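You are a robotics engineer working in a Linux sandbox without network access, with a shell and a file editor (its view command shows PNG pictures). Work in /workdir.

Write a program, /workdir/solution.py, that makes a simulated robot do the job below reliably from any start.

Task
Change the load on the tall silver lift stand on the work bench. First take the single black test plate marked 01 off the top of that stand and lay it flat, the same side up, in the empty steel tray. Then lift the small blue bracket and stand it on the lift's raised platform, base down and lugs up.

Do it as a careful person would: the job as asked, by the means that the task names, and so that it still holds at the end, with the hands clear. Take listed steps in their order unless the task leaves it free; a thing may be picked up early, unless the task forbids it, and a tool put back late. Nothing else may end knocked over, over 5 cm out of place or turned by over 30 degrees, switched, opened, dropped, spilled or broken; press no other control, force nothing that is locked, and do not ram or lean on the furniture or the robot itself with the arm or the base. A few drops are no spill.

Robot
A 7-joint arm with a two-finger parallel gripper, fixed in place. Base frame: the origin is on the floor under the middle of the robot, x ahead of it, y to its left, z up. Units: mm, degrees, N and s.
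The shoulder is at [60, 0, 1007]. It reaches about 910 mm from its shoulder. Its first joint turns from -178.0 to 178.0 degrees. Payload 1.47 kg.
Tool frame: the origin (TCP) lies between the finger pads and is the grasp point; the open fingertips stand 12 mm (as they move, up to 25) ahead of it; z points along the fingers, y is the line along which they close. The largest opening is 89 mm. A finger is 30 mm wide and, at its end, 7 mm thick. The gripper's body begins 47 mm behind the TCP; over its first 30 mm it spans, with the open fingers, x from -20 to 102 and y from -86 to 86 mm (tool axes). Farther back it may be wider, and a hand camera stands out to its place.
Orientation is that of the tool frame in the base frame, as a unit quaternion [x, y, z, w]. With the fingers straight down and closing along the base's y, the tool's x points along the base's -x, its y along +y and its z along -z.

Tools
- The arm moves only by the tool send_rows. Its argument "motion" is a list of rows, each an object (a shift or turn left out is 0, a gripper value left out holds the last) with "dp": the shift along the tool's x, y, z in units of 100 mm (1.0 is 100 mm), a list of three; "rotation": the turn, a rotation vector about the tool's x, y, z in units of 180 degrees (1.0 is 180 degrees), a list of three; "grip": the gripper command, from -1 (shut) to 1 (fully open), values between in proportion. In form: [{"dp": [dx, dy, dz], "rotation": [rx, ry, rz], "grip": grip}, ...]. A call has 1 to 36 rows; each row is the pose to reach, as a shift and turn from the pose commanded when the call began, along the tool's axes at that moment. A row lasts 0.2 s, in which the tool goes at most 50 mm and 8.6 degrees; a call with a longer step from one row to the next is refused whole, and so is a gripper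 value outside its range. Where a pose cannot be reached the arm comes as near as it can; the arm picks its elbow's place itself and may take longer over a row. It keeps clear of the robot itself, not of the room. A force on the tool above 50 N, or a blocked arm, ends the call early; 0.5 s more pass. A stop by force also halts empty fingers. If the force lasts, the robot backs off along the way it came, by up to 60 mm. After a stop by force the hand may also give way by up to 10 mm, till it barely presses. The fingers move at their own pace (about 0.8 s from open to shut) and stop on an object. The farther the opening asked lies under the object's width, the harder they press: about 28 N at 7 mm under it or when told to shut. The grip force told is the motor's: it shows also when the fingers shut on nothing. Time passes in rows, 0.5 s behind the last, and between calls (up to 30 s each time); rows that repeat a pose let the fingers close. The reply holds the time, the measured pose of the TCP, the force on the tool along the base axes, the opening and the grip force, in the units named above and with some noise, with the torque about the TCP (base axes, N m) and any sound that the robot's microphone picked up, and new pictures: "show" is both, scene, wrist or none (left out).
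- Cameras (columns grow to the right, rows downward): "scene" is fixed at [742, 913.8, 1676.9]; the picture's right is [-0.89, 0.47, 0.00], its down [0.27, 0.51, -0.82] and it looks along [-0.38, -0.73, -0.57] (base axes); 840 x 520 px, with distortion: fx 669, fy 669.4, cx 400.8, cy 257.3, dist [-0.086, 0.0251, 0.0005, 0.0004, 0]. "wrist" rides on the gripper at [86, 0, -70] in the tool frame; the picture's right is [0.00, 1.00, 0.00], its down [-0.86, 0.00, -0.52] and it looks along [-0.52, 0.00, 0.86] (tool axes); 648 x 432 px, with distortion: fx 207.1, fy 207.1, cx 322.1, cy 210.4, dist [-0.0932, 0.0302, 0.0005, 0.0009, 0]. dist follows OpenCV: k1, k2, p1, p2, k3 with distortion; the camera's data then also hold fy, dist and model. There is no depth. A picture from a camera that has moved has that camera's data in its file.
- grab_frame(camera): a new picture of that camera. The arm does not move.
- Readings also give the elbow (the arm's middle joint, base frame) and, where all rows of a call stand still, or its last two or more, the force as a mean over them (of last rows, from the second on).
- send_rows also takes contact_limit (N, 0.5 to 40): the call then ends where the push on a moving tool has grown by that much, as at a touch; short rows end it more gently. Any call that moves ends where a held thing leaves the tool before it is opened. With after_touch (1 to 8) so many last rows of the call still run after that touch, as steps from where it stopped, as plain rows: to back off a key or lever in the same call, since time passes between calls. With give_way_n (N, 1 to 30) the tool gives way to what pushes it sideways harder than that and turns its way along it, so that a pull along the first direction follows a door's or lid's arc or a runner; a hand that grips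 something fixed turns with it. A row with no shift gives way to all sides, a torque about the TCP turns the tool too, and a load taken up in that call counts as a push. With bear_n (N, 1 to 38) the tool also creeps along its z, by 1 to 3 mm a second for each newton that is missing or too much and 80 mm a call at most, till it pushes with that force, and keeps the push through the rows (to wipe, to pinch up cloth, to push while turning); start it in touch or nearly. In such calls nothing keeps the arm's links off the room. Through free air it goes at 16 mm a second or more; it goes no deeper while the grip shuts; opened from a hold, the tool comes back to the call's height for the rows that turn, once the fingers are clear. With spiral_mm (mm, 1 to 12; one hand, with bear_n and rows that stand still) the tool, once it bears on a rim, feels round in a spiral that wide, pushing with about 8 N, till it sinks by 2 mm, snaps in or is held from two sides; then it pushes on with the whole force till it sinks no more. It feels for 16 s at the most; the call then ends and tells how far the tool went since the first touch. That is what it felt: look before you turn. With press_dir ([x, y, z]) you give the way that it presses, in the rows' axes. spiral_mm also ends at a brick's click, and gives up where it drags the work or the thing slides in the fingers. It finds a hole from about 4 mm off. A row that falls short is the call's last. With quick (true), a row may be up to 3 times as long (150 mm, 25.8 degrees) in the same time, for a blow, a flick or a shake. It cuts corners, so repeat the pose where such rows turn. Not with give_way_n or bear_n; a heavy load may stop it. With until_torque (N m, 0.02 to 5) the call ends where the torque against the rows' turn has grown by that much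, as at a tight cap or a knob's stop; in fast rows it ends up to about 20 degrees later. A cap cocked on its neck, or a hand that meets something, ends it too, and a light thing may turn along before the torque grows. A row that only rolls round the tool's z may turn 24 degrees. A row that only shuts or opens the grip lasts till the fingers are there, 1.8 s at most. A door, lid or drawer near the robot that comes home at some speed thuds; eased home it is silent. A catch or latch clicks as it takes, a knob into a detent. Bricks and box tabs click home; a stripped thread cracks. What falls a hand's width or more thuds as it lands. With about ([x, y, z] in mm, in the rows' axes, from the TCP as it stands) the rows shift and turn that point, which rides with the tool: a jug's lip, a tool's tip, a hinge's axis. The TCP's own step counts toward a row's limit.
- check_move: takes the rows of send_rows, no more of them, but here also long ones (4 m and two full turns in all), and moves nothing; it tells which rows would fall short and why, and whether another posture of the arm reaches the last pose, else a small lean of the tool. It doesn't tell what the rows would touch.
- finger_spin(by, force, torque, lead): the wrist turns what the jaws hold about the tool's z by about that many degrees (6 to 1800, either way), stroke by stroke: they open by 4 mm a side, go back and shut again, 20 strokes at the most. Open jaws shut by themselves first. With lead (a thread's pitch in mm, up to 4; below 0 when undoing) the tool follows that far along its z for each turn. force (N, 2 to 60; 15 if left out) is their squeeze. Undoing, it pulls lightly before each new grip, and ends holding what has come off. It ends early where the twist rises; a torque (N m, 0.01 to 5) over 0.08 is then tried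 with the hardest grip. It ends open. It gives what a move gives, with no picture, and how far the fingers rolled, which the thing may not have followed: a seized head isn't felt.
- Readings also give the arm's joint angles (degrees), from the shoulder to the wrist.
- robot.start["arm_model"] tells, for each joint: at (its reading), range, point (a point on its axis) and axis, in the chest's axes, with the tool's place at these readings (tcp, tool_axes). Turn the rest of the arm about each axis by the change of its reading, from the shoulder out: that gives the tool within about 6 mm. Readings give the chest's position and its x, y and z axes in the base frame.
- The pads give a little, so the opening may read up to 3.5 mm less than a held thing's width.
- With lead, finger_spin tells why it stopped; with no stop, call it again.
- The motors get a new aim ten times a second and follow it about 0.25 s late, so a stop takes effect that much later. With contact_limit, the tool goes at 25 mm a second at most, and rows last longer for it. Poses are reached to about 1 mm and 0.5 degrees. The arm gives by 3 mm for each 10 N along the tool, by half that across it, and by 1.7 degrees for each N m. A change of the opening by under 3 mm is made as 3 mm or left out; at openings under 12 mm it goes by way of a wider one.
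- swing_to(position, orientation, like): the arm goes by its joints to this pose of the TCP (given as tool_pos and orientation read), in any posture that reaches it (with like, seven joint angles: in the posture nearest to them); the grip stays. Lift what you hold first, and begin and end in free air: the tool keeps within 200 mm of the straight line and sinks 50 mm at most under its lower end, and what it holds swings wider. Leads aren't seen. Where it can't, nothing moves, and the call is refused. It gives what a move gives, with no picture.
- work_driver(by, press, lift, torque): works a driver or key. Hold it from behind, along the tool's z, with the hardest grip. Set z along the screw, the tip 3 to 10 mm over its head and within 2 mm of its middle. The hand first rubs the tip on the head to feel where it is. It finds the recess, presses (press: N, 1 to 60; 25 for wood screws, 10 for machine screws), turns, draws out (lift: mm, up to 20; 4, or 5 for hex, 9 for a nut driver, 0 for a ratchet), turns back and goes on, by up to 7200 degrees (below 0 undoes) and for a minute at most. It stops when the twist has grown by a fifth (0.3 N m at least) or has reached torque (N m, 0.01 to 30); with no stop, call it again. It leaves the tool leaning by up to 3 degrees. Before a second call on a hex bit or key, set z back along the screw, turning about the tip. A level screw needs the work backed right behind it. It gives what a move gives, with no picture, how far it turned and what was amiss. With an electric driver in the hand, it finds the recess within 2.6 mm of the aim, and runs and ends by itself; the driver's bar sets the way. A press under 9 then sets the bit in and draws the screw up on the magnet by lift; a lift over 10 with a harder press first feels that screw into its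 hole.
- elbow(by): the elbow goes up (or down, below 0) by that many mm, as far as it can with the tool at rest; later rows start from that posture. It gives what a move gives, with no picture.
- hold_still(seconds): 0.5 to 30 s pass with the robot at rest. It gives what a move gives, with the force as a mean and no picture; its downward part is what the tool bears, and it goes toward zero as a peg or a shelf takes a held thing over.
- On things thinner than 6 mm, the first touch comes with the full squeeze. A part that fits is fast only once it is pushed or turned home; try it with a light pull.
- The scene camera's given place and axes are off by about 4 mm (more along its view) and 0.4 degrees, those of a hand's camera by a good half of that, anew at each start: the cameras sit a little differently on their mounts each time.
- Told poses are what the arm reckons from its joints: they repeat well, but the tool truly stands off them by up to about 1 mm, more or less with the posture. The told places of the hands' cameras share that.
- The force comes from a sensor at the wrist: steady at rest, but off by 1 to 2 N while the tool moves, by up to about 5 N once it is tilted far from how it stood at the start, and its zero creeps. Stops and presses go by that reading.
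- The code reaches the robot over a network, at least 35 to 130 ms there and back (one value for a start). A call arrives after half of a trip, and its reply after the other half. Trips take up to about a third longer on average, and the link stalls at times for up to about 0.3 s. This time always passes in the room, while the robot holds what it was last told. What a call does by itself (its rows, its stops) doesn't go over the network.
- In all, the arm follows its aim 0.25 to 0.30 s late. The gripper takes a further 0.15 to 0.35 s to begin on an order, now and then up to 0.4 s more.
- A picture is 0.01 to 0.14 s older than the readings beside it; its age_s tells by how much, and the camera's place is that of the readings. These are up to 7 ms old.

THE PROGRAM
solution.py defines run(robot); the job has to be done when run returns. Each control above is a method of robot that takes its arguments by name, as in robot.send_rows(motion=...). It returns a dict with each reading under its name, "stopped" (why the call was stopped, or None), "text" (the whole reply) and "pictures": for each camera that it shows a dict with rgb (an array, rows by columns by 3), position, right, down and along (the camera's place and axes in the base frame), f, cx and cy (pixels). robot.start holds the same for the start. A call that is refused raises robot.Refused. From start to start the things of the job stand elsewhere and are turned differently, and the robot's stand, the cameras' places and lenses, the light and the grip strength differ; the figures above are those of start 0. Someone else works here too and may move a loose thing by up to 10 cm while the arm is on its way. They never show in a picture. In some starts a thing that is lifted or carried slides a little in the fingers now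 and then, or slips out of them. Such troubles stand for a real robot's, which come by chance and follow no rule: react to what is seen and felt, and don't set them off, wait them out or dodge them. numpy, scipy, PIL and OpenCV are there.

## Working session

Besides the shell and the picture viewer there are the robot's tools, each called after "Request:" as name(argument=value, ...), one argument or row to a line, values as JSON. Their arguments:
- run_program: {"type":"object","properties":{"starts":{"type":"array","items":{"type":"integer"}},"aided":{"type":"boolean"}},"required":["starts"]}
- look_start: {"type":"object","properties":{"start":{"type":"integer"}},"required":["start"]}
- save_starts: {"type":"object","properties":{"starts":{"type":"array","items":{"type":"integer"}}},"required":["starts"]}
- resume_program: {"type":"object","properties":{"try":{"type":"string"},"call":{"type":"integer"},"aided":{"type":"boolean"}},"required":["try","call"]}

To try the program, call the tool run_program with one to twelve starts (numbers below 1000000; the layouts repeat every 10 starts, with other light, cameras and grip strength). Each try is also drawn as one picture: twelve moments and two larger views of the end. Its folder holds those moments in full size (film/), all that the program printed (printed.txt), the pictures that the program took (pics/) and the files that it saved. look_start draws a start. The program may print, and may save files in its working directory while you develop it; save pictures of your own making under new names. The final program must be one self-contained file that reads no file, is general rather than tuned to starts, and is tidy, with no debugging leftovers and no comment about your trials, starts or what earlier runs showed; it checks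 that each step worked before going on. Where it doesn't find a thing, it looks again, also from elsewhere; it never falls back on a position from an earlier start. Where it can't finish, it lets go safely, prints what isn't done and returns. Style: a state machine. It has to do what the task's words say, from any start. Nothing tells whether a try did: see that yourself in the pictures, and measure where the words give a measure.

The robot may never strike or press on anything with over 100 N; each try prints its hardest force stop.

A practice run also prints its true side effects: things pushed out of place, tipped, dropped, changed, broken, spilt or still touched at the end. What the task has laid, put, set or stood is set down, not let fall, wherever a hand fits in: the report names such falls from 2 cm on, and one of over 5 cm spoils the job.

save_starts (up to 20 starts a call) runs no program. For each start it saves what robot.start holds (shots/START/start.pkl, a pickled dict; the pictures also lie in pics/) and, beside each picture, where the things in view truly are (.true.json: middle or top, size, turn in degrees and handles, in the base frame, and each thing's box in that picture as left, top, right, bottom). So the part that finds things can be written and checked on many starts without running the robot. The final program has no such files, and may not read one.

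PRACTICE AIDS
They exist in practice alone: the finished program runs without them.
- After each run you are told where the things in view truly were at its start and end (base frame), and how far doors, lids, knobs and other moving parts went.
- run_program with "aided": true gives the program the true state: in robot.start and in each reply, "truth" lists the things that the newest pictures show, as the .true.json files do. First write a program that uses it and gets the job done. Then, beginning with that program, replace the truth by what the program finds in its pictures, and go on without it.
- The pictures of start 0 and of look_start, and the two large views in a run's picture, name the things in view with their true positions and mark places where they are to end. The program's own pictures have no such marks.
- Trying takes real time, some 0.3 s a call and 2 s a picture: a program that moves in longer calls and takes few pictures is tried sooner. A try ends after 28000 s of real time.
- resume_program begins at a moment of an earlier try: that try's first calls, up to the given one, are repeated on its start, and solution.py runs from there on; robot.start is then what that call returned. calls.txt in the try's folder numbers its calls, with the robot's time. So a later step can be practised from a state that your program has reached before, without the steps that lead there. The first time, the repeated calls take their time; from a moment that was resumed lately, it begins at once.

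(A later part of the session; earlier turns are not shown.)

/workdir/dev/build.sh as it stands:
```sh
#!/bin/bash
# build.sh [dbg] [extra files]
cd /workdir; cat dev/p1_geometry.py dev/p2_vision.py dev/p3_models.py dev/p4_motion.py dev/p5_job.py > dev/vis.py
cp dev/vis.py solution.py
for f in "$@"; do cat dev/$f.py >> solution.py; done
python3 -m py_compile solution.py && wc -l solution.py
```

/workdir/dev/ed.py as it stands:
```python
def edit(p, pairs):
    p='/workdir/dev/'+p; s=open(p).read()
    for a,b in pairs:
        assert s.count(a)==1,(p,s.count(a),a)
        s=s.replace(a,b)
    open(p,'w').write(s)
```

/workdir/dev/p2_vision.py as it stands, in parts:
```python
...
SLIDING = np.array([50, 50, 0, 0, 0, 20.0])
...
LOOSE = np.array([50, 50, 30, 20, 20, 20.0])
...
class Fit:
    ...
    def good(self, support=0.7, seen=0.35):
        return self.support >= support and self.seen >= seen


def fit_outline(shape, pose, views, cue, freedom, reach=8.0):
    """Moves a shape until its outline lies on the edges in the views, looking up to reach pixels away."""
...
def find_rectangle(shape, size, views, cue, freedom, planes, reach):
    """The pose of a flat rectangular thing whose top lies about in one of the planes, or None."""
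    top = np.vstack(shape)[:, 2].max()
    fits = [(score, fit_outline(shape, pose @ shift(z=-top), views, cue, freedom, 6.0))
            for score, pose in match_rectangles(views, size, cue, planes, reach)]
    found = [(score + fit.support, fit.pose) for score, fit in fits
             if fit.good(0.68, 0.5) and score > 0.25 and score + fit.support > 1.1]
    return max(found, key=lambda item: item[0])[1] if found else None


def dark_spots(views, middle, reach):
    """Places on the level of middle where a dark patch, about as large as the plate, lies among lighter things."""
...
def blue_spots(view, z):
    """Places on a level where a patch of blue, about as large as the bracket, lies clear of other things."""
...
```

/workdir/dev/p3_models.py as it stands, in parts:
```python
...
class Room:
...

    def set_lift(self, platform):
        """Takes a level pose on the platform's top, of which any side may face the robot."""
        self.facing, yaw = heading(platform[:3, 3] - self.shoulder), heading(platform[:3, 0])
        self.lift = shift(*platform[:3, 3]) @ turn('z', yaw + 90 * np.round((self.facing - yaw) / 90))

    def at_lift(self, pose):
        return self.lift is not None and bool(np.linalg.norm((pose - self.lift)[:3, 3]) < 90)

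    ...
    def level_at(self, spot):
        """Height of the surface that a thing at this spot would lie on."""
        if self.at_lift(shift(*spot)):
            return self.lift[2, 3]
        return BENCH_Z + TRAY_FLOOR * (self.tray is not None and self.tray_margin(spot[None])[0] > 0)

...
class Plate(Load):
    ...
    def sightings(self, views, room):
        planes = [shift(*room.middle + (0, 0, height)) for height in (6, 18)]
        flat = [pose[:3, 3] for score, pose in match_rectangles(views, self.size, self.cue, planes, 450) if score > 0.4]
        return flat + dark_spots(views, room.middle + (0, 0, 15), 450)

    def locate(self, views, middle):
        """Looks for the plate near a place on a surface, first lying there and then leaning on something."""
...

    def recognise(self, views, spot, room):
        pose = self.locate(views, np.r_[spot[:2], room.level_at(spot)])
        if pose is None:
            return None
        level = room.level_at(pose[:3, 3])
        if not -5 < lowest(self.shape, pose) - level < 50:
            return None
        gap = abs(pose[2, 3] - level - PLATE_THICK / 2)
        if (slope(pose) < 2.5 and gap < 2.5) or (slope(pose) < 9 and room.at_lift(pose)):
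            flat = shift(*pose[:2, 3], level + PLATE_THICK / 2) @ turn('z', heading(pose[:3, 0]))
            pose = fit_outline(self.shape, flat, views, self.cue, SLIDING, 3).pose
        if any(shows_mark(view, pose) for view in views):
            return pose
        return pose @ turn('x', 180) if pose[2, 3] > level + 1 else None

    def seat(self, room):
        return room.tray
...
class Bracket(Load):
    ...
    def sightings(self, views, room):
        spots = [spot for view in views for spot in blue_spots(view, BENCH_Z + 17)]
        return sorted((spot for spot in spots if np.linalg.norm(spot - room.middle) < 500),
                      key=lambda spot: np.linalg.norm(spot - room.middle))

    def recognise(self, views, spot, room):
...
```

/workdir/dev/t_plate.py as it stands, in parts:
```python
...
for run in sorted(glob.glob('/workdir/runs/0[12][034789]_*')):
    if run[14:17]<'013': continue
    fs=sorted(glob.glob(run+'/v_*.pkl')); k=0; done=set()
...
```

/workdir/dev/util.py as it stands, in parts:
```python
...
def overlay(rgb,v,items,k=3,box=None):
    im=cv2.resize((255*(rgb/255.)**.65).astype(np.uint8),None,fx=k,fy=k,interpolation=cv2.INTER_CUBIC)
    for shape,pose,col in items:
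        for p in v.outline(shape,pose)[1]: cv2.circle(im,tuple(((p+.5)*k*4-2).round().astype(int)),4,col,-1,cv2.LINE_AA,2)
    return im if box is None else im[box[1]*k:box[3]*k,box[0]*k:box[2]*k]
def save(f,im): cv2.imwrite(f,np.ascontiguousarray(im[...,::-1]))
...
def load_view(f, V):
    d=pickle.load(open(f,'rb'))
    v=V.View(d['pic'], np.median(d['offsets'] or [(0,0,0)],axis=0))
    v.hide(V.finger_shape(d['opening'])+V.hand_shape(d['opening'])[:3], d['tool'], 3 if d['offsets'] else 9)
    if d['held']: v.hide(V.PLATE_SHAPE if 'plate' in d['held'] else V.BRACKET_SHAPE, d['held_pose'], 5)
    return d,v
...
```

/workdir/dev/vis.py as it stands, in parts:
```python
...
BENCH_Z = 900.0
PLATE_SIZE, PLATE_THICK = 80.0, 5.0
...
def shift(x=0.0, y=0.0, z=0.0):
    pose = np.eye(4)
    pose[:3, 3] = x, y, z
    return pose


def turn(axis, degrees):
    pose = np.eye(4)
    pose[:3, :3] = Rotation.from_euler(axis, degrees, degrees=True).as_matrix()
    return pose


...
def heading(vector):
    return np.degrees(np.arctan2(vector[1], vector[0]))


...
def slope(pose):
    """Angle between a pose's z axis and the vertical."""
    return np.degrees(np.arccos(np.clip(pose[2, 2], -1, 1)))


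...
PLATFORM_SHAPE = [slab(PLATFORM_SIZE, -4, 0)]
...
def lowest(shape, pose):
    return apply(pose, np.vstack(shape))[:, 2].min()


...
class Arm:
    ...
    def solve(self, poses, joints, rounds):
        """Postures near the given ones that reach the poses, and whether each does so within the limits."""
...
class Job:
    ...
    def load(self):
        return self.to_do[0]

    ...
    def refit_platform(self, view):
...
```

```bash
cd /workdir/dev && python3 - <<'E'
from ed import edit
edit('p3_models.py',[
('''        return flat + dark_spots(views, room.middle + (0, 0, 15), 450)
''','''        return flat + room.nearest_first(dark_spots(views, room.middle + (0, 0, 15), 450))
'''),
('''    def recognise(self, views, spot, room):
        pose = self.locate(views, np.r_[spot[:2], room.level_at(spot)])
''','''    def recognise(self, views, spot, room):
        if room.at_lift(shift(*spot)) and fit_outline(PLATFORM_SHAPE, room.lift, views, 'colour', SLIDING, 3).good(0.8):
            return None            # the platform is bare
        pose = self.locate(views, np.r_[spot[:2], room.level_at(spot)])
'''),
('''        spots = [spot for view in views for spot in blue_spots(view, BENCH_Z + 17)]
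        return sorted((spot for spot in spots if np.linalg.norm(spot - room.middle) < 500),
                      key=lambda spot: np.linalg.norm(spot - room.middle))
''','''        return room.nearest_first([spot for view in views for spot in blue_spots(view, BENCH_Z + 17)])
'''),
('''    def set_lift(self, platform):''','''    def nearest_first(self, spots):
        """Those of some spots that lie in that part of the bench, from its middle outward."""
        return sorted((spot for spot in spots if np.linalg.norm(spot - self.middle) < 500),
                      key=lambda spot: np.linalg.norm(spot - self.middle))

    def set_lift(self, platform):'''),
])
E
./build.sh; sed -i "s/if run\[14:17\]<'013': continue/if run[14:17]<'013' or (len(sys.argv)>2 and not re.search(sys.argv[2],run)): continue/" t_plate.py
(timeout 500 python3 -u t_plate.py inspect '020' > /tmp/r0.txt 2>&1) & timeout 500 python3 -u t_plate.py inspect '01[479]' > /tmp/r1.txt 2>&1; wait; cat /tmp/r0.txt /tmp/r1.txt | grep -vE "err [012]\.. slope (0.0|180.0)"; cat /tmp/r0.txt /tmp/r1.txt | wc -l
```

```text
1599 solution.py
020_start37 5 off 20 tilt 14 err 3.5 slope 12.2 0.9s
020_start37 8 off 16 tilt 13 err 1.6 slope 13.6 0.9s
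020_start37 26 off 157 tilt 0 NONE 5.4s
020_start43 5 off 52 tilt 0 NONE 0.8s
020_start44 5 off 45 tilt 23 NONE 7.9s
020_start44 9 off 177 tilt 23 err 1.5 slope 22.4 4.4s
020_start44 13 off 107 tilt 23 NONE 6.1s
020_start44 95 off 8 tilt 23 err 0.5 slope 22.4 8.1s
020_start45 24 off 147 tilt 0 NONE 8.1s
020_start50 20 off 197 tilt 0 err 5.5 slope 5.1 1.0s
020_start52 5 off 16 tilt 0 err 2.9 slope 4.8 0.9s
020_start52 22 off 181 tilt 0 NONE 6.7s
020_start54 16 off 118 tilt 0 NONE 4.2s
020_start54 36 off 172 tilt 0 err 2.8 slope 4.6 0.8s
020_start56 9 off 32 tilt 11 err 1.2 slope 11.6 0.9s
014_start21 7 off 203 tilt 0 err 2.9 slope 4.3 0.9s
014_start27 25 off 186 tilt 0 NONE 0.9s
017_start30 9 off 22 tilt 0 NONE 7.4s
017_start30 20 off 43 tilt 7 err 0.7 slope 7.0 0.7s
017_start30 32 off 183 tilt 0 NONE 7.3s
017_start31 9 off 84 tilt 17 err 1.6 slope 16.5 1.0s
017_start31 11 off 5 tilt 17 err 1.7 slope 19.2 1.0s
017_start31 20 off 211 tilt 0 err 4.5 slope 7.2 7.3s
017_start32 5 off 27 tilt 6 NONE 5.6s
017_start32 9 off 3 tilt 6 err 2.0 slope 7.3 0.8s
017_start32 25 off 123 tilt 0 NONE 8.3s
017_start33 5 off 51 tilt 172 err 0.7 slope 171.2 0.9s
017_start33 7 off 3 tilt 172 err 0.4 slope 171.2 0.8s
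017_start33 12 off 37 tilt 9 err 2.1 slope 9.5 0.7s
017_start33 23 off 186 tilt 0 NONE 7.4s
017_start34 5 off 199 tilt 0 NONE 8.2s
019_start30 21 off 50 tilt 8 err 1.4 slope 8.2 1.0s
019_start30 23 off 2 tilt 8 err 1.5 slope 8.5 0.9s
019_start30 36 off 193 tilt 0 NONE 7.4s
019_start37 15 off 148 tilt 0 NONE 8.2s
019_start38 5 off 154 tilt 176 NONE 8.4s
019_start38 9 off 1 tilt 176 err 1.0 slope 175.1 1.1s
019_start39 37 off 199 tilt 0 NONE 7.3s
019_start41 5 off 18 tilt 0 err 2.3 slope 2.1 0.7s
76
```

```bash
cd /workdir/dev && python3 - <<'E'
import sys; sys.path.insert(0,'/workdir/dev')
from util import *; import vis as V
st = pickle.load(open('/workdir/shots/0/start.pkl','rb'))
class R: start = st
job = V.Job(R); room = job.room
_m=V.match_rectangles; T=[]
for run,k in (('020_start44',5),('020_start43',5),('017_start32',5),('017_start30',9)):
    (d1,v1),(d2,v2)=[load_view(f'/workdir/runs/{run}/v_{n:03d}.pkl',V) for n in (k,k+1)]; vs=[v1,v2]
    A=sum(np.eye(3)-np.outer(v.axes[2],v.axes[2]) for v in vs); b=sum((np.eye(3)-np.outer(v.axes[2],v.axes[2]))@v.origin for v in vs); spot=np.linalg.solve(A,b)
    c=np.array(d2['truth']['black test plate']['centre']); room.set_lift(d2['lift']); room.tray=d2['tray']; best=[]
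    print(run,c,'dark',[(s-c).round() for s in V.dark_spots(vs,np.r_[spot[:2],920],170)])
    def m(*a):
        r=_m(*a)
        for s,p in r[:4]:
            f=V.fit_outline(V.PLATE_SHAPE,p@V.shift(z=-2.5),vs,'colour',V.LOOSE,6); best.append((s+f.support,f.pose))
            print('   %.2f slope %.0f -> sup %.2f seen %.2f err %.1f slope %.1f'%(s,V.slope(p),f.support,f.seen,np.linalg.norm(f.pose[:3,3]-c),V.slope(f.pose)))
        print(); return r
    V.match_rectangles=m; job.plate.recognise(vs,spot,room)
    p=max(best,key=lambda b:b[0])[1]
    T.append(np.vstack([overlay(d['pic']['rgb'],v,[(V.PLATE_SHAPE,p,(255,0,255))],1,(150,40,500,340)) for d,v in ((d1,v1),(d2,v2))]))
save('/tmp/a.png',np.hstack(T))
E
```

```text
020_start44 [526. 410. 919.] dark [array([-19., -11.,   1.]), array([ 81., -26.,   1.]), array([ 76., 114.,   1.])]
   0.24 slope 0 -> sup 0.51 seen 0.74 err 169.3 slope 6.6
   0.21 slope 0 -> sup 0.51 seen 0.77 err 165.4 slope 2.0
   0.19 slope 0 -> sup 0.60 seen 0.78 err 107.7 slope 7.8
   0.17 slope 0 -> sup 0.60 seen 0.78 err 107.6 slope 10.4

   0.22 slope 22 -> sup 0.92 seen 1.00 err 2.3 slope 22.3

020_start43 [352. 419. 902.] dark [array([-8.,  4., 18.]), array([117.,  39.,  18.])]
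   0.55 slope 0 -> sup 0.92 seen 1.00 err 4.3 slope 5.3
   0.42 slope 0 -> sup 0.87 seen 1.00 err 4.9 slope 3.7
   0.24 slope 0 -> sup 0.60 seen 1.00 err 17.4 slope 9.5

017_start32 [476. 404. 907.] dark [array([ -3., -10.,  13.]), array([ 87., -65.,  13.]), array([162., 145.,  13.])]
   0.24 slope 0 -> sup 0.95 seen 1.00 err 1.4 slope 6.7
   0.22 slope 0 -> sup 0.95 seen 1.00 err 1.4 slope 6.7

   0.38 slope 22 -> sup 0.55 seen 1.00 err 367.5 slope 36.3
   0.32 slope 22 -> sup 0.50 seen 1.00 err 326.6 slope 28.8
   0.31 slope 22 -> sup 0.52 seen 1.00 err 314.6 slope 25.7
   0.20 slope 22 -> sup 0.28 seen 1.00 err 317.2 slope 24.1

017_start30 [537. 457. 902.] dark [array([-5., -5., 18.]), array([-120., -120.,   18.]), array([105., -35.,  18.])]
   0.23 slope 0 -> sup 0.99 seen 1.00 err 0.7 slope 0.7
   0.17 slope 0 -> sup 0.99 seen 1.00 err 0.7 slope 0.7
```

View /tmp/a.png

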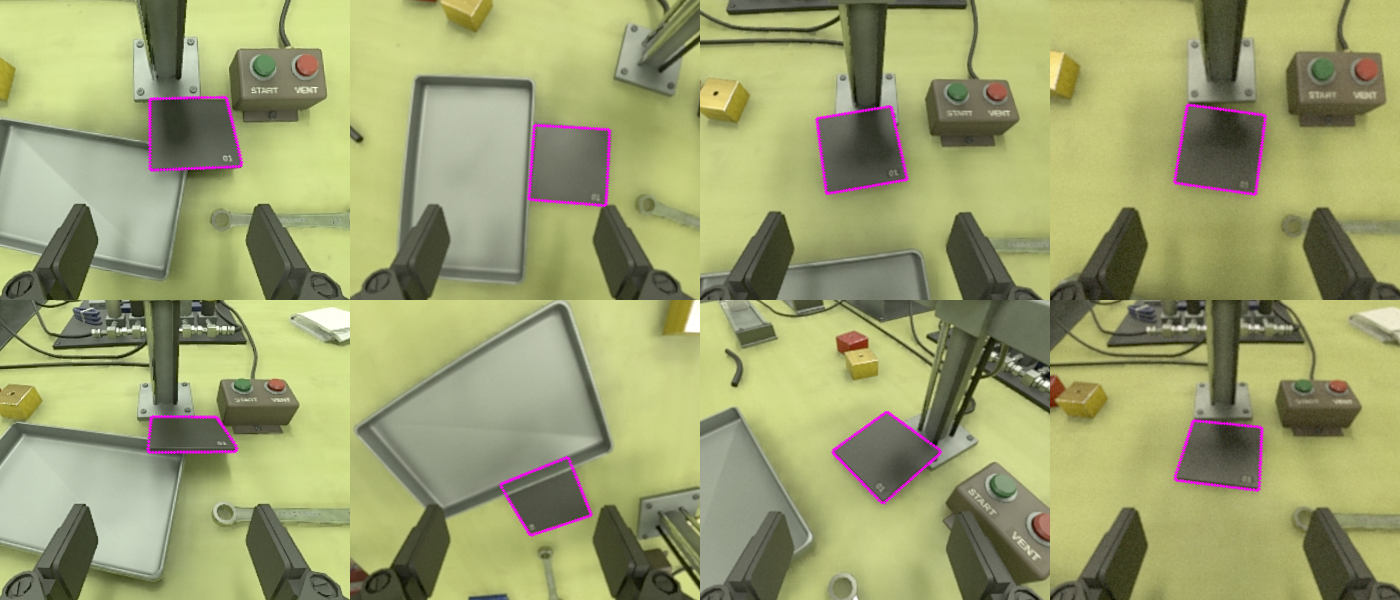

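```bash
cd /workdir/dev && python3 - <<'E'
from ed import edit
edit('p2_vision.py',[
('''    found = [(score + fit.support, fit.pose) for score, fit in fits
             if fit.good(0.68, 0.5) and score > 0.25 and score + fit.support > 1.1]
    return max(found, key=lambda item: item[0])[1] if found else None
''','''    found = [(score + fit.support, fit.pose) for score, fit in fits
             if fit.good(0.68, 0.5) and score + fit.support > 1.1]
    return max(found, key=lambda item: item[0])[1] if found else None
''')])
edit('p3_models.py',[
('''        if not -5 < lowest(self.shape, pose) - level < 50:
            return None
        gap = abs(pose[2, 3] - level - PLATE_THICK / 2)
        if (slope(pose) < 2.5 and gap < 2.5) or (slope(pose) < 9 and room.at_lift(pose)):
            flat = shift(*pose[:2, 3], level + PLATE_THICK / 2) @ turn('z', heading(pose[:3, 0]))
            pose = fit_outline(self.shape, flat, views, self.cue, SLIDING, 3).pose
''','''        flat = shift(*pose[:2, 3], level + PLATE_THICK / 2) @ turn('z', heading(pose[:3, 0]))
        flat, free = (fit_outline(self.shape, guess, views, self.cue, freedom, 4)
                      for guess, freedom in ((flat, SLIDING), (pose, LOOSE)))
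        pose = flat.pose if flat.support > free.support - (0.2 if room.at_lift(pose) else 0.04) else free.pose
        if not -5 < lowest(self.shape, pose) - level < 50:
            return None
''')])
E
./build.sh; cat > t_plate2.py <<'E'
import sys; sys.path.insert(0,'/workdir/dev')
from util import *; import vis as V, re, os
st = pickle.load(open('/workdir/shots/0/start.pkl','rb'))
class R: start = st
job = V.Job(R); room = job.room
_f=V.fit_outline; LOG=[]
def f(shape,pose,views,cue,fr,reach=8):
    r=_f(shape,pose,views,cue,fr,reach)
    if reach==4: LOG.append('%.2f/%.1f'%(r.support,V.slope(r.pose)))
    return r
V.fit_outline=f
runs=[r for r in sorted(glob.glob('/workdir/runs/0[12][034789]_*')) if r[14:17]>='013']
for run in runs[int(sys.argv[1])::2]:
    fs=sorted(glob.glob(run+'/v_*.pkl')); k=0; done=set()
    while k<len(fs)-1:
        d=pickle.load(open(fs[k],'rb'))
        if d['state']!=['inspect']: k+=1; continue
        (d1,v1),(d2,v2)=load_view(fs[k],V),load_view(fs[k+1],V); k+=2
        if d2['state']!=d['state']: k-=1; continue
        vs=[v1,v2]; t=d2['truth']['black test plate']; c=np.array(t['centre']); name=f'{run[14:]} {k-1}'
        room.set_lift(d2['lift']); room.tray=d2['tray']
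        A=sum(np.eye(3)-np.outer(v.axes[2],v.axes[2]) for v in vs); b=sum((np.eye(3)-np.outer(v.axes[2],v.axes[2]))@v.origin for v in vs); spot=np.linalg.solve(A,b)
        key=(tuple(np.round(spot/25)),tuple(c))
        if key in done: continue
        done.add(key); LOG.clear(); p=job.plate.recognise(vs,spot,room); off=np.linalg.norm(spot-c)
        print(name,'off %.0f tilt %d'%(off,t['tilt']),'NONE' if p is None else 'err %.1f slope %.1f'%(np.linalg.norm(p[:3,3]-c),V.slope(p)),*LOG,'LIFT'*int(spot[2]>1100))
E
(timeout 570 python3 -u t_plate2.py 0 > /tmp/r0.txt 2>&1) & timeout 570 python3 -u t_plate2.py 1 > /tmp/r1.txt 2>&1; wait; cat /tmp/r0.txt /tmp/r1.txt | grep -vE "tilt (0|180) err [012]\.. slope (0.0|180.0)|off (1[5-9].|[2-9]..) tilt .* NONE *(LIFT)?$"; cat /tmp/r0.txt /tmp/r1.txt | wc -l; tail -qn1 /tmp/r0.txt /tmp/r1.txt
```

```text
1599 solution.py
013_start1 7 off 207 tilt 0 err 3.2 slope 4.8 0.81/0.0 0.98/4.8 
013_start1 10 off 207 tilt 0 err 3.2 slope 2.7 0.81/0.0 0.96/2.7 
017_start30 20 off 43 tilt 7 err 0.7 slope 7.0 0.86/0.0 1.00/7.0 
017_start32 5 off 27 tilt 6 err 1.4 slope 6.7 0.69/0.0 0.95/6.7 
017_start32 9 off 3 tilt 6 err 2.0 slope 7.3 0.70/0.0 0.95/7.3 
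017_start32 25 off 123 tilt 0 NONE 
019_start30 21 off 50 tilt 8 err 1.4 slope 8.2 0.77/0.0 0.99/8.2 
019_start30 23 off 2 tilt 8 err 1.5 slope 8.5 0.70/0.0 0.99/8.5 
020_start37 5 off 20 tilt 14 err 3.4 slope 13.3 0.39/0.0 0.80/13.3 
020_start37 8 off 16 tilt 13 err 1.6 slope 13.6 0.64/0.0 0.96/13.6 
020_start44 5 off 45 tilt 23 err 2.3 slope 22.3 0.54/0.0 0.91/22.3 
020_start44 9 off 177 tilt 23 err 1.5 slope 22.4 0.48/0.0 0.96/22.4 
020_start44 13 off 107 tilt 23 err 1.2 slope 22.8 0.68/0.0 0.94/22.8 
020_start44 95 off 8 tilt 23 err 0.5 slope 22.4 0.55/0.0 0.94/22.4 
020_start50 20 off 197 tilt 0 err 5.5 slope 5.1 0.76/0.0 1.00/5.1 
020_start54 16 off 118 tilt 0 NONE 
020_start56 9 off 32 tilt 11 err 1.2 slope 11.6 0.60/0.0 0.97/11.6 
013_start12 13 off 31 tilt 14 err 1.0 slope 14.5 0.56/0.0 1.00/14.5 
014_start27 25 off 186 tilt 0 NONE 0.77/0.0 0.81/10.3 
017_start31 9 off 84 tilt 17 err 1.6 slope 16.7 0.53/0.0 0.93/16.7 
017_start31 11 off 5 tilt 17 err 1.7 slope 19.2 0.60/0.0 1.00/19.2 
017_start33 5 off 51 tilt 172 err 0.7 slope 171.2 0.78/0.0 0.98/8.8 
017_start33 7 off 3 tilt 172 err 0.9 slope 171.1 0.85/0.0 0.97/8.9 
017_start33 12 off 37 tilt 9 err 2.1 slope 9.5 0.81/0.0 0.98/9.5 
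019_start38 9 off 1 tilt 176 err 1.0 slope 175.1 0.91/0.0 0.99/4.9 
019_start41 5 off 18 tilt 0 err 2.3 slope 2.0 0.87/0.0 0.96/2.0 
020_start43 5 off 52 tilt 0 NONE 0.82/0.0 0.90/5.7 
020_start43 9 off 2 tilt 0 err 1.7 slope 1.2 0.90/0.0 0.97/1.2 
020_start45 24 off 147 tilt 0 NONE 
020_start45 34 off 216 tilt 0 err 2.9 slope 0.5 0.93/0.0 1.00/0.5 
020_start55 5 off 8 tilt 0 err 3.2 slope 0.0 0.82/0.0 0.81/1.9 LIFT
188
020_start56 25 off 256 tilt 0 NONE 
020_start57 16 off 421 tilt 0 NONE LIFT
```

```bash
cd /workdir/dev && python3 - <<'E'
import sys; sys.path.insert(0,'/workdir/dev')
from util import *; import vis as V
st = pickle.load(open('/workdir/shots/4/start.pkl','rb'))
class R: start = st
job = V.Job(R); room = job.room
for n in (42,43,44):
    d,v=load_view(f'/workdir/runs/020_start54/v_{n:03d}.pkl',V); room.set_lift(d['lift']); job.refit_platform(v); print(d['lift'][:3,3],room.lift[:3,3],V.heading(room.lift[:3,0]))
E
cat simrun.sh; timeout 560 ./simrun.sh 0 100 2>&1 | tail -30
```

```text
[ 571.62  506.38 1213.33] [ 561.37  478.56 1212.13] 45.06198199121967
[ 571.62  506.38 1213.33] [ 561.42  478.61 1212.07] 44.958311437727524
[ 571.62  506.38 1213.33] [ 560.85  478.41 1212.46] 45.082358694965635
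#!/bin/bash
cd /workdir; m=$(( ($1+$2)/2 ))
python3 dev/sim.py $1 $m > /tmp/s1.txt 2>&1 & python3 dev/sim.py $m $2 > /tmp/s2.txt 2>&1; wait
cat /tmp/s1.txt /tmp/s2.txt | grep -c '^fine'; cat /tmp/s1.txt /tmp/s2.txt | grep -v '^fine' | tr -d "'" | sed 's/\.0//g' | cut -c1-220
88
BAD 3 8 bracket tray [-319, 235] 174 131 465 True 3 120 10.6 0 0 (1.1, hand, PICK, [215, 447, 942]) []
BAD 11 1 bracket lift [-70, 55] -128 131 571 True 3 135 12.7 3 0 (0.3, hand, LOWER, [490, 89, 926]) []
BAD 14 1 plate lift [-17, 130] -176 180 624 True 2 89 7.9 5 0 (0.5, hand, LOWER, [214, 302, 919]) [CARRY: there is no clear way there]
BAD 17 7 bracket lift [-59, -50] -150 131 586 False 1 10 2.5 2 0 (40.3, hand, INSPECT, [507, 313, 999]) [GAVE UP, PICK: there is no way to grip the blue bracket]
BAD 20 9 plate lift [10, 113] 72 180 650 False 1 12 3.9 3 0 (30.5, hand, INSPECT, [427, 424, 970]) [GAVE UP, PICK: there is no way to grip the test plate]
BAD 55 9 bracket any [-395, -117] -50 131 320 True 3 120 11.3 0 0 (0.9, hand, PICK, [468, 96, 925]) []
BAD 56 4 plate lift [55, 81] 149 180 747 False 1 23 4.1 11 0 (18.1, arm, INSPECT, [510, 404, 1003]) [GAVE UP, PICK: there is no way to grip the test plate]
BAD 61 4 bracket any [-220, 141] 109 90 482 True 3 132 10.2 5 0 (1.6, hand, LOWER, [447, 207, 928]) [CARRY: the arm cannot get there]
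BAD 68 5 plate any [-412, 12] 17 180 281 True 3 117 10.2 0 0 (-6.3, hand, CHECK, [330, 381, 920]) []
BAD 69 0 bracket tray [-306, 26] 125 90 437 True 2 81 5.9 0 0 (2.1, load, LOWER, [587, 503, 1242]) [CARRY: a move fell short: fell short]
BAD 79 0 bracket lift [36, -166] 164 131 805 False 1 7 2.4 0 0 (11.9, arm, INSPECT, [747, 322, 973]) [GAVE UP, PICK: there is no way to grip the blue bracket]
BAD 95 5 bracket any [-400, -74] 101 90 313 True 2 97 8.4 5 0 (1.6, hand, LOWER, [420, 242, 928]) [CARRY: the arm cannot get there]
```

```bash
cd /workdir/dev && python3 sim.py one 68 2>&1 | cut -c1-170 | head -90; sed -n 1,200p sim.py | grep -n "gap\|clear" | head -20
```

```text
INSPECT [ 266.  207. 1012.] [ 47. -37.  -2. 142.  -1.  75. -55.] swings 0
PICK [271. 185. 981.] [ 40. -39.   1. 148.   0.  71. -23.] swings 0
CARRY [429. 228. 946.] [ 33.  -5.  -2. 127.  -0.  59. -19.] swings 0
LOWER [429. 228. 916.] [ 32.  -3.  -0. 129.  -0.  54. -19.] swings 0
INSPECT [ 448.  240. 1012.] [ 28.  -4.   3. 114.   0.  70.  -0.] swings 0
PICK [440. 219. 986.] [ 17.   5.  -0. 109.  25.  84.  50.] swings 0
CARRY [436. 217. 980.] [ 56.  16.   5. 116. -60. 100. 139.] swings 0
LOWER [436. 217. 949.] [ 64.  19.  -4. 117. -58.  96. 141.] swings 0
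INSPECT [ 468.  209. 1049.] [ 65.  -5. -36. 108.  -3.  76.   3.] swings 0
INSPECT [ 443.  249. 1012.] [ 54.  -4. -21. 114.  -2.  70.   1.] swings 0
PICK [424. 236. 981.] [ 35.  -7.  -2. 123.  -0.  65.   2.] swings 0
CARRY [330. 381. 949.] [ 50.   1.   5. 119.  -0.  60.   8.] swings 0
LOWER [330. 381. 919.] [ 53.   3.   1. 122.  -0.  55.   8.] swings 0
CHECK [330. 381. 984.] [ 54.  -1.   1. 115.   0.  66.   8.] swings 0
REVIEW [330. 381. 984.] [ 54.  -1.   1. 115.   0.  66.   8.] swings 0
{'ok': True, 'picks': 3, 't': 117, 'cpu': 9.8, 'swings': 0, 'off': 0, 'worst': (-6.3, 'hand', 'CHECK', [330.0, 381.0, 920.0]), 'log': []} {'kind': 'any', 'rel': [-412.0, 
28:            g=room.clearance(p,r)
108:            if room.clearance(pts,0)>-0.5 and room.over_bench(P):
```

```bash
cd /workdir && dev/build.sh dbg x_drop
```

```text
1692 solution.py
```

Request:
run_program(
  starts=[44,54,58,59,60,61,62,63,64,65,66,67],
  aided=true,
)

```text
start 44: the program ran to its end; ended at 592 s after 383 calls; force stops 0; side effects: blue part was dropped, not set down; plate was dropped, not set down; picture: runs/021_start44/film.png
truly, at the start (base frame, mm): black test plate middle [561.0, 478.0, 1216.0], turned -43.0 degrees; parts tray top [406.0, 450.0, 903.0], turned 123.0 degrees; small blue bracket middle [573.0, -15.0, 919.0], turned 7.0 degrees; lift platen top top [561.0, 478.0, 1213.0], turned -45.0 degrees; lift platen middle [561.0, 478.0, 1181.0], slid to 100.0 (shut 0.0, open 100.0)
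truly, at the end (base frame, mm): black test plate middle [405.0, 449.0, 906.0], turned 123.0 degrees; parts tray top [405.0, 450.0, 903.0], turned 123.0 degrees; small blue bracket middle [562.0, 479.0, 1231.0], turned -134.0 degrees; lift platen top top [561.0, 478.0, 1212.0], turned -45.0 degrees; lift platen middle [561.0, 478.0, 1180.0], slid to 98.6 (shut 0.0, open 100.0)
truly, parts that move: lift platen slides from 0 (shut) to 100 (open) mm: 100 at the start, 98.6 to 100 on the way, 98.6 at the end; air start button slides from 0 (shut) to 3 (open) mm: -0 at the start, -0 to -0 on the way, -0 at the end; air vent button slides from 0 (shut) to 3 (open) mm: -0 at the start, -0 to -0 on the way, -0 at the end; lift lever turns from -25 (shut) to 25 (open) degrees: 25 at the start, 25 to 25 on the way, 25 at the end; line gauge needle turns from 0 (shut) to 270 (open) degrees: -0 at the start, -0 to -0 on the way, -0 at the end; regulator knob turns from 0 (shut) to 180 (open) degrees: 120 at the start, 120 to 120 on the way, 120 at the end

start 54: the program ran to its end; ended at 212 s after 142 calls; force stops 0; side effects: plate was dropped, not set down; picture: runs/021_start54/film.png
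truly, at the start (base frame, mm): black test plate middle [561.0, 478.0, 1216.0], turned -43.0 degrees; parts tray top [406.0, 450.0, 903.0], turned 123.0 degrees; small blue bracket middle [573.0, -15.0, 919.0], turned 7.0 degrees; lift platen top top [561.0, 478.0, 1213.0], turned -45.0 degrees
truly, at the end (base frame, mm): black test plate middle [420.0, 441.0, 906.0], turned -54.0 degrees; parts tray top [409.0, 451.0, 903.0], turned 124.0 degrees; small blue bracket middle [562.0, 481.0, 1232.0], turned 45.0 degrees; lift platen top top [561.0, 478.0, 1213.0], turned -45.0 degrees; lift platen middle [561.0, 478.0, 1181.0], slid to 99.8 (shut 0.0, open 100.0)
truly, parts that move: lift platen slides from 0 (shut) to 100 (open) mm: 100 at the start, 99.8 to 100 on the way, 99.8 at the end; air start button slides from 0 (shut) to 3 (open) mm: -0 at the start, -0 to -0 on the way, -0 at the end; air vent button slides from 0 (shut) to 3 (open) mm: -0 at the start, -0 to -0 on the way, -0 at the end; lift lever turns from -25 (shut) to 25 (open) degrees: 25 at the start, 25 to 25 on the way, 25 at the end; stacker lever turns from -25 (shut) to 25 (open) degrees: -25 at the start, -25 to -25 on the way, -25 at the end; pusher slides from 0 (shut) to 112 (open) mm: 0 at the start, 0 to 0 on the way, 0 at the end; clamp jaw slides from 0 (shut) to 58 (open) mm: 0 at the start, 0 to 0 on the way, 0 at the end; lift speed knob turns from 0 (shut) to 180 (open) degrees: 90 at the start, 90 to 90 on the way, 90 at the end

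start 58: the program ran to its end; ended at 245 s after 146 calls; force stops 0; side effects: plate was dropped, not set down; blue part was dropped, not set down; picture: runs/021_start58/film.png
truly, at the start (base frame, mm): black test plate middle [597.0, 514.0, 1216.0], turned -43.0 degrees; parts tray top [204.0, 421.0, 903.0], turned 170.0 degrees; small blue bracket middle [321.0, 270.0, 919.0], turned -34.0 degrees; lift platen top top [597.0, 514.0, 1213.0], turned -45.0 degrees
truly, at the end (base frame, mm): black test plate middle [205.0, 419.0, 906.0], turned 80.0 degrees; parts tray top [204.0, 421.0, 903.0], turned 170.0 degrees; small blue bracket middle [597.0, 516.0, 1232.0], turned -135.0 degrees; lift platen top top [597.0, 514.0, 1213.0], turned -45.0 degrees; lift platen middle [597.0, 514.0, 1181.0], slid to 99.7 (shut 0.0, open 100.0)
truly, parts that move: lift platen slides from 0 (shut) to 100 (open) mm: 100 at the start, 99.5 to 100 on the way, 99.7 at the end; air start button slides from 0 (shut) to 3 (open) mm: -0 at the start, -0 to -0 on the way, -0 at the end; air vent button slides from 0 (shut) to 3 (open) mm: -0 at the start, -0 to -0 on the way, -0 at the end; lift lever turns from -25 (shut) to 25 (open) degrees: 25 at the start, 25 to 25 on the way, 25 at the end; pusher slides from 0 (shut) to 112 (open) mm: 0 at the start, 0 to 0 on the way, 0 at the end

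start 59: the program ran to its end; ended at 204 s after 123 calls; force stops 0; side effects: none; picture: runs/021_start59/film.png
truly, at the start (base frame, mm): black test plate middle [561.0, 408.0, 1216.0], turned -43.0 degrees; parts tray top [312.0, 359.0, 903.0], turned -125.0 degrees; small blue bracket middle [354.0, 35.0, 919.0], turned -57.0 degrees; lift platen top top [561.0, 408.0, 1213.0], turned -45.0 degrees; lift platen middle [561.0, 408.0, 1181.0], slid to 100.0 (shut 0.0, open 100.0)
truly, at the end (base frame, mm): black test plate middle [314.0, 359.0, 906.0], turned 55.0 degrees; parts tray top [312.0, 359.0, 903.0], turned -125.0 degrees; small blue bracket middle [562.0, 408.0, 1230.0], turned 44.0 degrees; lift platen top top [561.0, 408.0, 1212.0], turned -45.0 degrees; lift platen middle [561.0, 408.0, 1179.0], slid to 98.0 (shut 0.0, open 100.0)
truly, parts that move: lift platen slides from 0 (shut) to 100 (open) mm: 100 at the start, 98 to 100 on the way, 98 at the end; air start button slides from 0 (shut) to 3 (open) mm: -0 at the start, -0 to -0 on the way, -0 at the end; air vent button slides from 0 (shut) to 3 (open) mm: -0 at the start, -0 to -0 on the way, -0 at the end; lift lever turns from -25 (shut) to 25 (open) degrees: 25 at the start, 25 to 25 on the way, 25 at the end; pusher slides from 0 (shut) to 112 (open) mm: 0 at the start, 0 to 0 on the way, 0 at the end

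start 60: the program ran to its end; ended at 191 s after 124 calls; force stops 0; side effects: blue part was dropped, not set down; plate was dropped, not set down; picture: runs/021_start60/film.png
truly, at the start (base frame, mm): black test plate middle [597.0, 514.0, 1216.0], turned -43.0 degrees; parts tray top [333.0, 363.0, 903.0], turned -64.0 degrees; small blue bracket middle [533.0, 88.0, 919.0], turned 169.0 degrees; lift platen top top [597.0, 514.0, 1213.0], turned -45.0 degrees
truly, at the end (base frame, mm): black test plate middle [332.0, 364.0, 906.0], turned -64.0 degrees; parts tray top [332.0, 363.0, 903.0], turned -64.0 degrees; small blue bracket middle [596.0, 516.0, 1232.0], turned -134.0 degrees; lift platen top top [597.0, 514.0, 1213.0], turned -45.0 degrees; lift platen middle [597.0, 514.0, 1180.0], slid to 99.4 (shut 0.0, open 100.0)
truly, parts that move: lift platen slides from 0 (shut) to 100 (open) mm: 100 at the start, 99.4 to 100 on the way, 99.4 at the end; air start button slides from 0 (shut) to 3 (open) mm: -0 at the start, -0 to -0 on the way, -0 at the end; air vent button slides from 0 (shut) to 3 (open) mm: -0 at the start, -0 to -0 on the way, -0 at the end; lift lever turns from -25 (shut) to 25 (open) degrees: 25 at the start, 25 to 25 on the way, 25 at the end

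start 61: the program ran to its end; ended at 232 s after 159 calls; force stops 0; side effects: none; picture: runs/021_start61/film.png
truly, at the start (base frame, mm): black test plate middle [561.0, 408.0, 1216.0], turned -43.0 degrees; parts tray top [214.0, 302.0, 903.0], turned 30.0 degrees; small blue bracket middle [332.0, 133.0, 919.0], turned 26.0 degrees; lift platen top top [561.0, 408.0, 1213.0], turned -45.0 degrees; steel parts tray middle [214.0, 302.0, 911.0], turned 30.0 degrees
truly, at the end (base frame, mm): black test plate middle [214.0, 301.0, 906.0], turned 29.0 degrees; parts tray top [214.0, 302.0, 903.0], turned 30.0 degrees; small blue bracket middle [562.0, 407.0, 1231.0], turned 45.0 degrees; lift platen top top [561.0, 408.0, 1212.0], turned -45.0 degrees; lift platen middle [561.0, 408.0, 1179.0], slid to 98.1 (shut 0.0, open 100.0)
truly, parts that move: lift platen slides from 0 (shut) to 100 (open) mm: 100 at the start, 98.1 to 100 on the way, 98.1 at the end; air start button slides from 0 (shut) to 3 (open) mm: -0 at the start, -0 to -0 on the way, -0 at the end; air vent button slides from 0 (shut) to 3 (open) mm: -0 at the start, -0 to -0 on the way, -0 at the end; lift lever turns from -25 (shut) to 25 (open) degrees: 25 at the start, 25 to 25 on the way, 25 at the end

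start 62: the program ran to its end; ended at 180 s after 107 calls; force stops 0; side effects: plate was dropped, not set down; blue part was dropped, not set down; picture: runs/021_start62/film.png
truly, at the start (base frame, mm): black test plate middle [526.0, 443.0, 1216.0], turned -43.0 degrees; parts tray top [327.0, 314.0, 903.0], turned 141.0 degrees; small blue bracket middle [407.0, 91.0, 919.0], turned 141.0 degrees; lift platen top top [526.0, 443.0, 1213.0], turned -45.0 degrees
truly, at the end (base frame, mm): black test plate middle [326.0, 313.0, 906.0], turned -40.0 degrees; parts tray top [327.0, 314.0, 903.0], turned 141.0 degrees; small blue bracket middle [527.0, 443.0, 1232.0], turned -135.0 degrees; lift platen top top [526.0, 443.0, 1213.0], turned -45.0 degrees; lift platen middle [526.0, 443.0, 1181.0], slid to 99.7 (shut 0.0, open 100.0)
truly, parts that move: lift platen slides from 0 (shut) to 100 (open) mm: 100 at the start, 99.7 to 100 on the way, 99.7 at the end; air start button slides from 0 (shut) to 3 (open) mm: -0 at the start, -0 to -0 on the way, -0 at the end; air vent button slides from 0 (shut) to 3 (open) mm: -0 at the start, -0 to -0 on the way, -0 at the end; lift lever turns from -25 (shut) to 25 (open) degrees: 25 at the start, 25 to 25 on the way, 25 at the end

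start 63: the program ran to its end; ended at 329 s after 201 calls; force stops 0; side effects: blue part was dropped, not set down; plate was dropped, not set down; picture: runs/021_start63/film.png
truly, at the start (base frame, mm): black test plate middle [491.0, 478.0, 1216.0], turned -43.0 degrees; parts tray top [254.0, 459.0, 903.0], turned 58.0 degrees; small blue bracket middle [394.0, 180.0, 919.0], turned 42.0 degrees; lift platen top top [491.0, 478.0, 1213.0], turned -45.0 degrees; lift platen middle [491.0, 478.0, 1181.0], slid to 100.0 (shut 0.0, open 100.0)
truly, at the end (base frame, mm): black test plate middle [252.0, 459.0, 906.0], turned -32.0 degrees; parts tray top [254.0, 459.0, 903.0], turned 58.0 degrees; small blue bracket middle [491.0, 480.0, 1232.0], turned 45.0 degrees; lift platen top top [491.0, 478.0, 1213.0], turned -45.0 degrees; lift platen middle [491.0, 478.0, 1181.0], slid to 99.8 (shut 0.0, open 100.0)
truly, parts that move: lift platen slides from 0 (shut) to 100 (open) mm: 100 at the start, 99.8 to 100 on the way, 99.8 at the end; air start button slides from 0 (shut) to 3 (open) mm: -0 at the start, -0 to -0 on the way, -0 at the end; air vent button slides from 0 (shut) to 3 (open) mm: -0 at the start, -0 to -0 on the way, -0 at the end; lift lever turns from -25 (shut) to 25 (open) degrees: 25 at the start, 25 to 25 on the way, 25 at the end; pusher slides from 0 (shut) to 112 (open) mm: 0 at the start, 0 to 0 on the way, 0 at the end

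start 64: the program ran to its end; ended at 242 s after 160 calls; force stops 0; side effects: none; picture: runs/021_start64/film.png
truly, at the start (base frame, mm): black test plate middle [561.0, 478.0, 1216.0], turned -43.0 degrees; parts tray top [406.0, 450.0, 903.0], turned 123.0 degrees; small blue bracket middle [573.0, -15.0, 919.0], turned 7.0 degrees; lift platen top top [561.0, 478.0, 1213.0], turned -45.0 degrees
truly, at the end (base frame, mm): black test plate middle [402.0, 453.0, 906.0], turned -57.0 degrees; parts tray top [406.0, 450.0, 903.0], turned 123.0 degrees; small blue bracket middle [563.0, 480.0, 1232.0], turned -136.0 degrees; lift platen top top [561.0, 478.0, 1213.0], turned -45.0 degrees; lift platen middle [561.0, 478.0, 1181.0], slid to 99.8 (shut 0.0, open 100.0)
truly, parts that move: lift platen slides from 0 (shut) to 100 (open) mm: 100 at the start, 98.8 to 100 on the way, 99.8 at the end; air start button slides from 0 (shut) to 3 (open) mm: -0 at the start, -0 to -0 on the way, -0 at the end; air vent button slides from 0 (shut) to 3 (open) mm: -0 at the start, -0 to -0 on the way, -0 at the end; lift lever turns from -25 (shut) to 25 (open) degrees: 25 at the start, 25 to 25 on the way, 25 at the end; line gauge needle turns from 0 (shut) to 270 (open) degrees: -0 at the start, -0 to -0 on the way, -0 at the end

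start 65: the program ran to its end; ended at 239 s after 149 calls; force stops 0; side effects: plate was dropped, not set down; picture: runs/021_start65/film.png
truly, at the start (base frame, mm): black test plate middle [561.0, 478.0, 1216.0], turned -43.0 degrees; parts tray top [330.0, 381.0, 903.0], turned -133.0 degrees; small blue bracket middle [532.0, 77.0, 919.0], turned -17.0 degrees; lift platen top top [561.0, 478.0, 1213.0], turned -45.0 degrees
truly, at the end (base frame, mm): black test plate middle [332.0, 382.0, 906.0], turned -43.0 degrees; parts tray top [330.0, 381.0, 903.0], turned -133.0 degrees; small blue bracket middle [562.0, 481.0, 1232.0], turned 45.0 degrees; lift platen top top [561.0, 478.0, 1213.0], turned -45.0 degrees; lift platen middle [561.0, 478.0, 1181.0], slid to 99.8 (shut 0.0, open 100.0)
truly, parts that move: lift platen slides from 0 (shut) to 100 (open) mm: 100 at the start, 99.8 to 100 on the way, 99.8 at the end; air start button slides from 0 (shut) to 3 (open) mm: -0 at the start, -0 to -0 on the way, -0 at the end; air vent button slides from 0 (shut) to 3 (open) mm: -0 at the start, -0 to -0 on the way, -0 at the end; lift lever turns from -25 (shut) to 25 (open) degrees: 25 at the start, 25 to 25 on the way, 25 at the end

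start 66: the program ran to its end; ended at 407 s after 271 calls; force stops 0; side effects: blue part was dropped, not set down; plate was dropped, not set down; picture: runs/021_start66/film.png
truly, at the start (base frame, mm): black test plate middle [526.0, 443.0, 1216.0], turned -43.0 degrees; parts tray top [175.0, 377.0, 903.0], turned 137.0 degrees; small blue bracket middle [245.0, 234.0, 919.0], turned -140.0 degrees; lift platen top top [526.0, 443.0, 1213.0], turned -45.0 degrees; lift platen middle [526.0, 443.0, 1181.0], slid to 100.0 (shut 0.0, open 100.0)
truly, at the end (base frame, mm): black test plate middle [174.0, 376.0, 906.0], turned -43.0 degrees; parts tray top [175.0, 377.0, 903.0], turned 137.0 degrees; small blue bracket middle [525.0, 443.0, 1232.0], turned 45.0 degrees; lift platen top top [526.0, 443.0, 1213.0], turned -45.0 degrees; lift platen middle [526.0, 443.0, 1181.0], slid to 99.6 (shut 0.0, open 100.0)
truly, parts that move: lift platen slides from 0 (shut) to 100 (open) mm: 100 at the start, 99.6 to 100 on the way, 99.6 at the end; air start button slides from 0 (shut) to 3 (open) mm: -0 at the start, -0 to -0 on the way, -0 at the end; air vent button slides from 0 (shut) to 3 (open) mm: -0 at the start, -0 to -0 on the way, -0 at the end; lift lever turns from -25 (shut) to 25 (open) degrees: 25 at the start, 25 to 25 on the way, 25 at the end; stacker lever turns from -25 (shut) to 25 (open) degrees: -25 at the start, -25 to -25 on the way, -25 at the end; pusher slides from 0 (shut) to 112 (open) mm: 0 at the start, 0 to 0 on the way, 0 at the end; clamp jaw slides from 0 (shut) to 58 (open) mm: 0 at the start, 0 to 0 on the way, 0 at the end

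start 67: the program ran to its end; ended at 227 s after 149 calls; force stops 0; side effects: blue part was dropped, not set down; plate was dropped, not set down; picture: runs/021_start67/film.png
truly, at the start (base frame, mm): black test plate middle [491.0, 478.0, 1216.0], turned -43.0 degrees; parts tray top [290.0, 266.0, 903.0], turned 53.0 degrees; small blue bracket middle [472.0, -52.0, 919.0], turned -61.0 degrees; lift platen top top [491.0, 478.0, 1213.0], turned -45.0 degrees
truly, at the end (base frame, mm): black test plate middle [288.0, 263.0, 906.0], turned -127.0 degrees; parts tray top [290.0, 266.0, 903.0], turned 53.0 degrees; small blue bracket middle [491.0, 480.0, 1232.0], turned 45.0 degrees; lift platen top top [491.0, 478.0, 1213.0], turned -45.0 degrees; lift platen middle [491.0, 478.0, 1181.0], slid to 99.5 (shut 0.0, open 100.0)
truly, parts that move: lift platen slides from 0 (shut) to 100 (open) mm: 100 at the start, 99.5 to 100 on the way, 99.5 at the end; air start button slides from 0 (shut) to 3 (open) mm: -0 at the start, -0 to -0 on the way, -0 at the end; air vent button slides from 0 (shut) to 3 (open) mm: -0 at the start, -0 to -0 on the way, -0 at the end; lift lever turns from -25 (shut) to 25 (open) degrees: 25 at the start, 25 to 25 on the way, 25 at the end
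```

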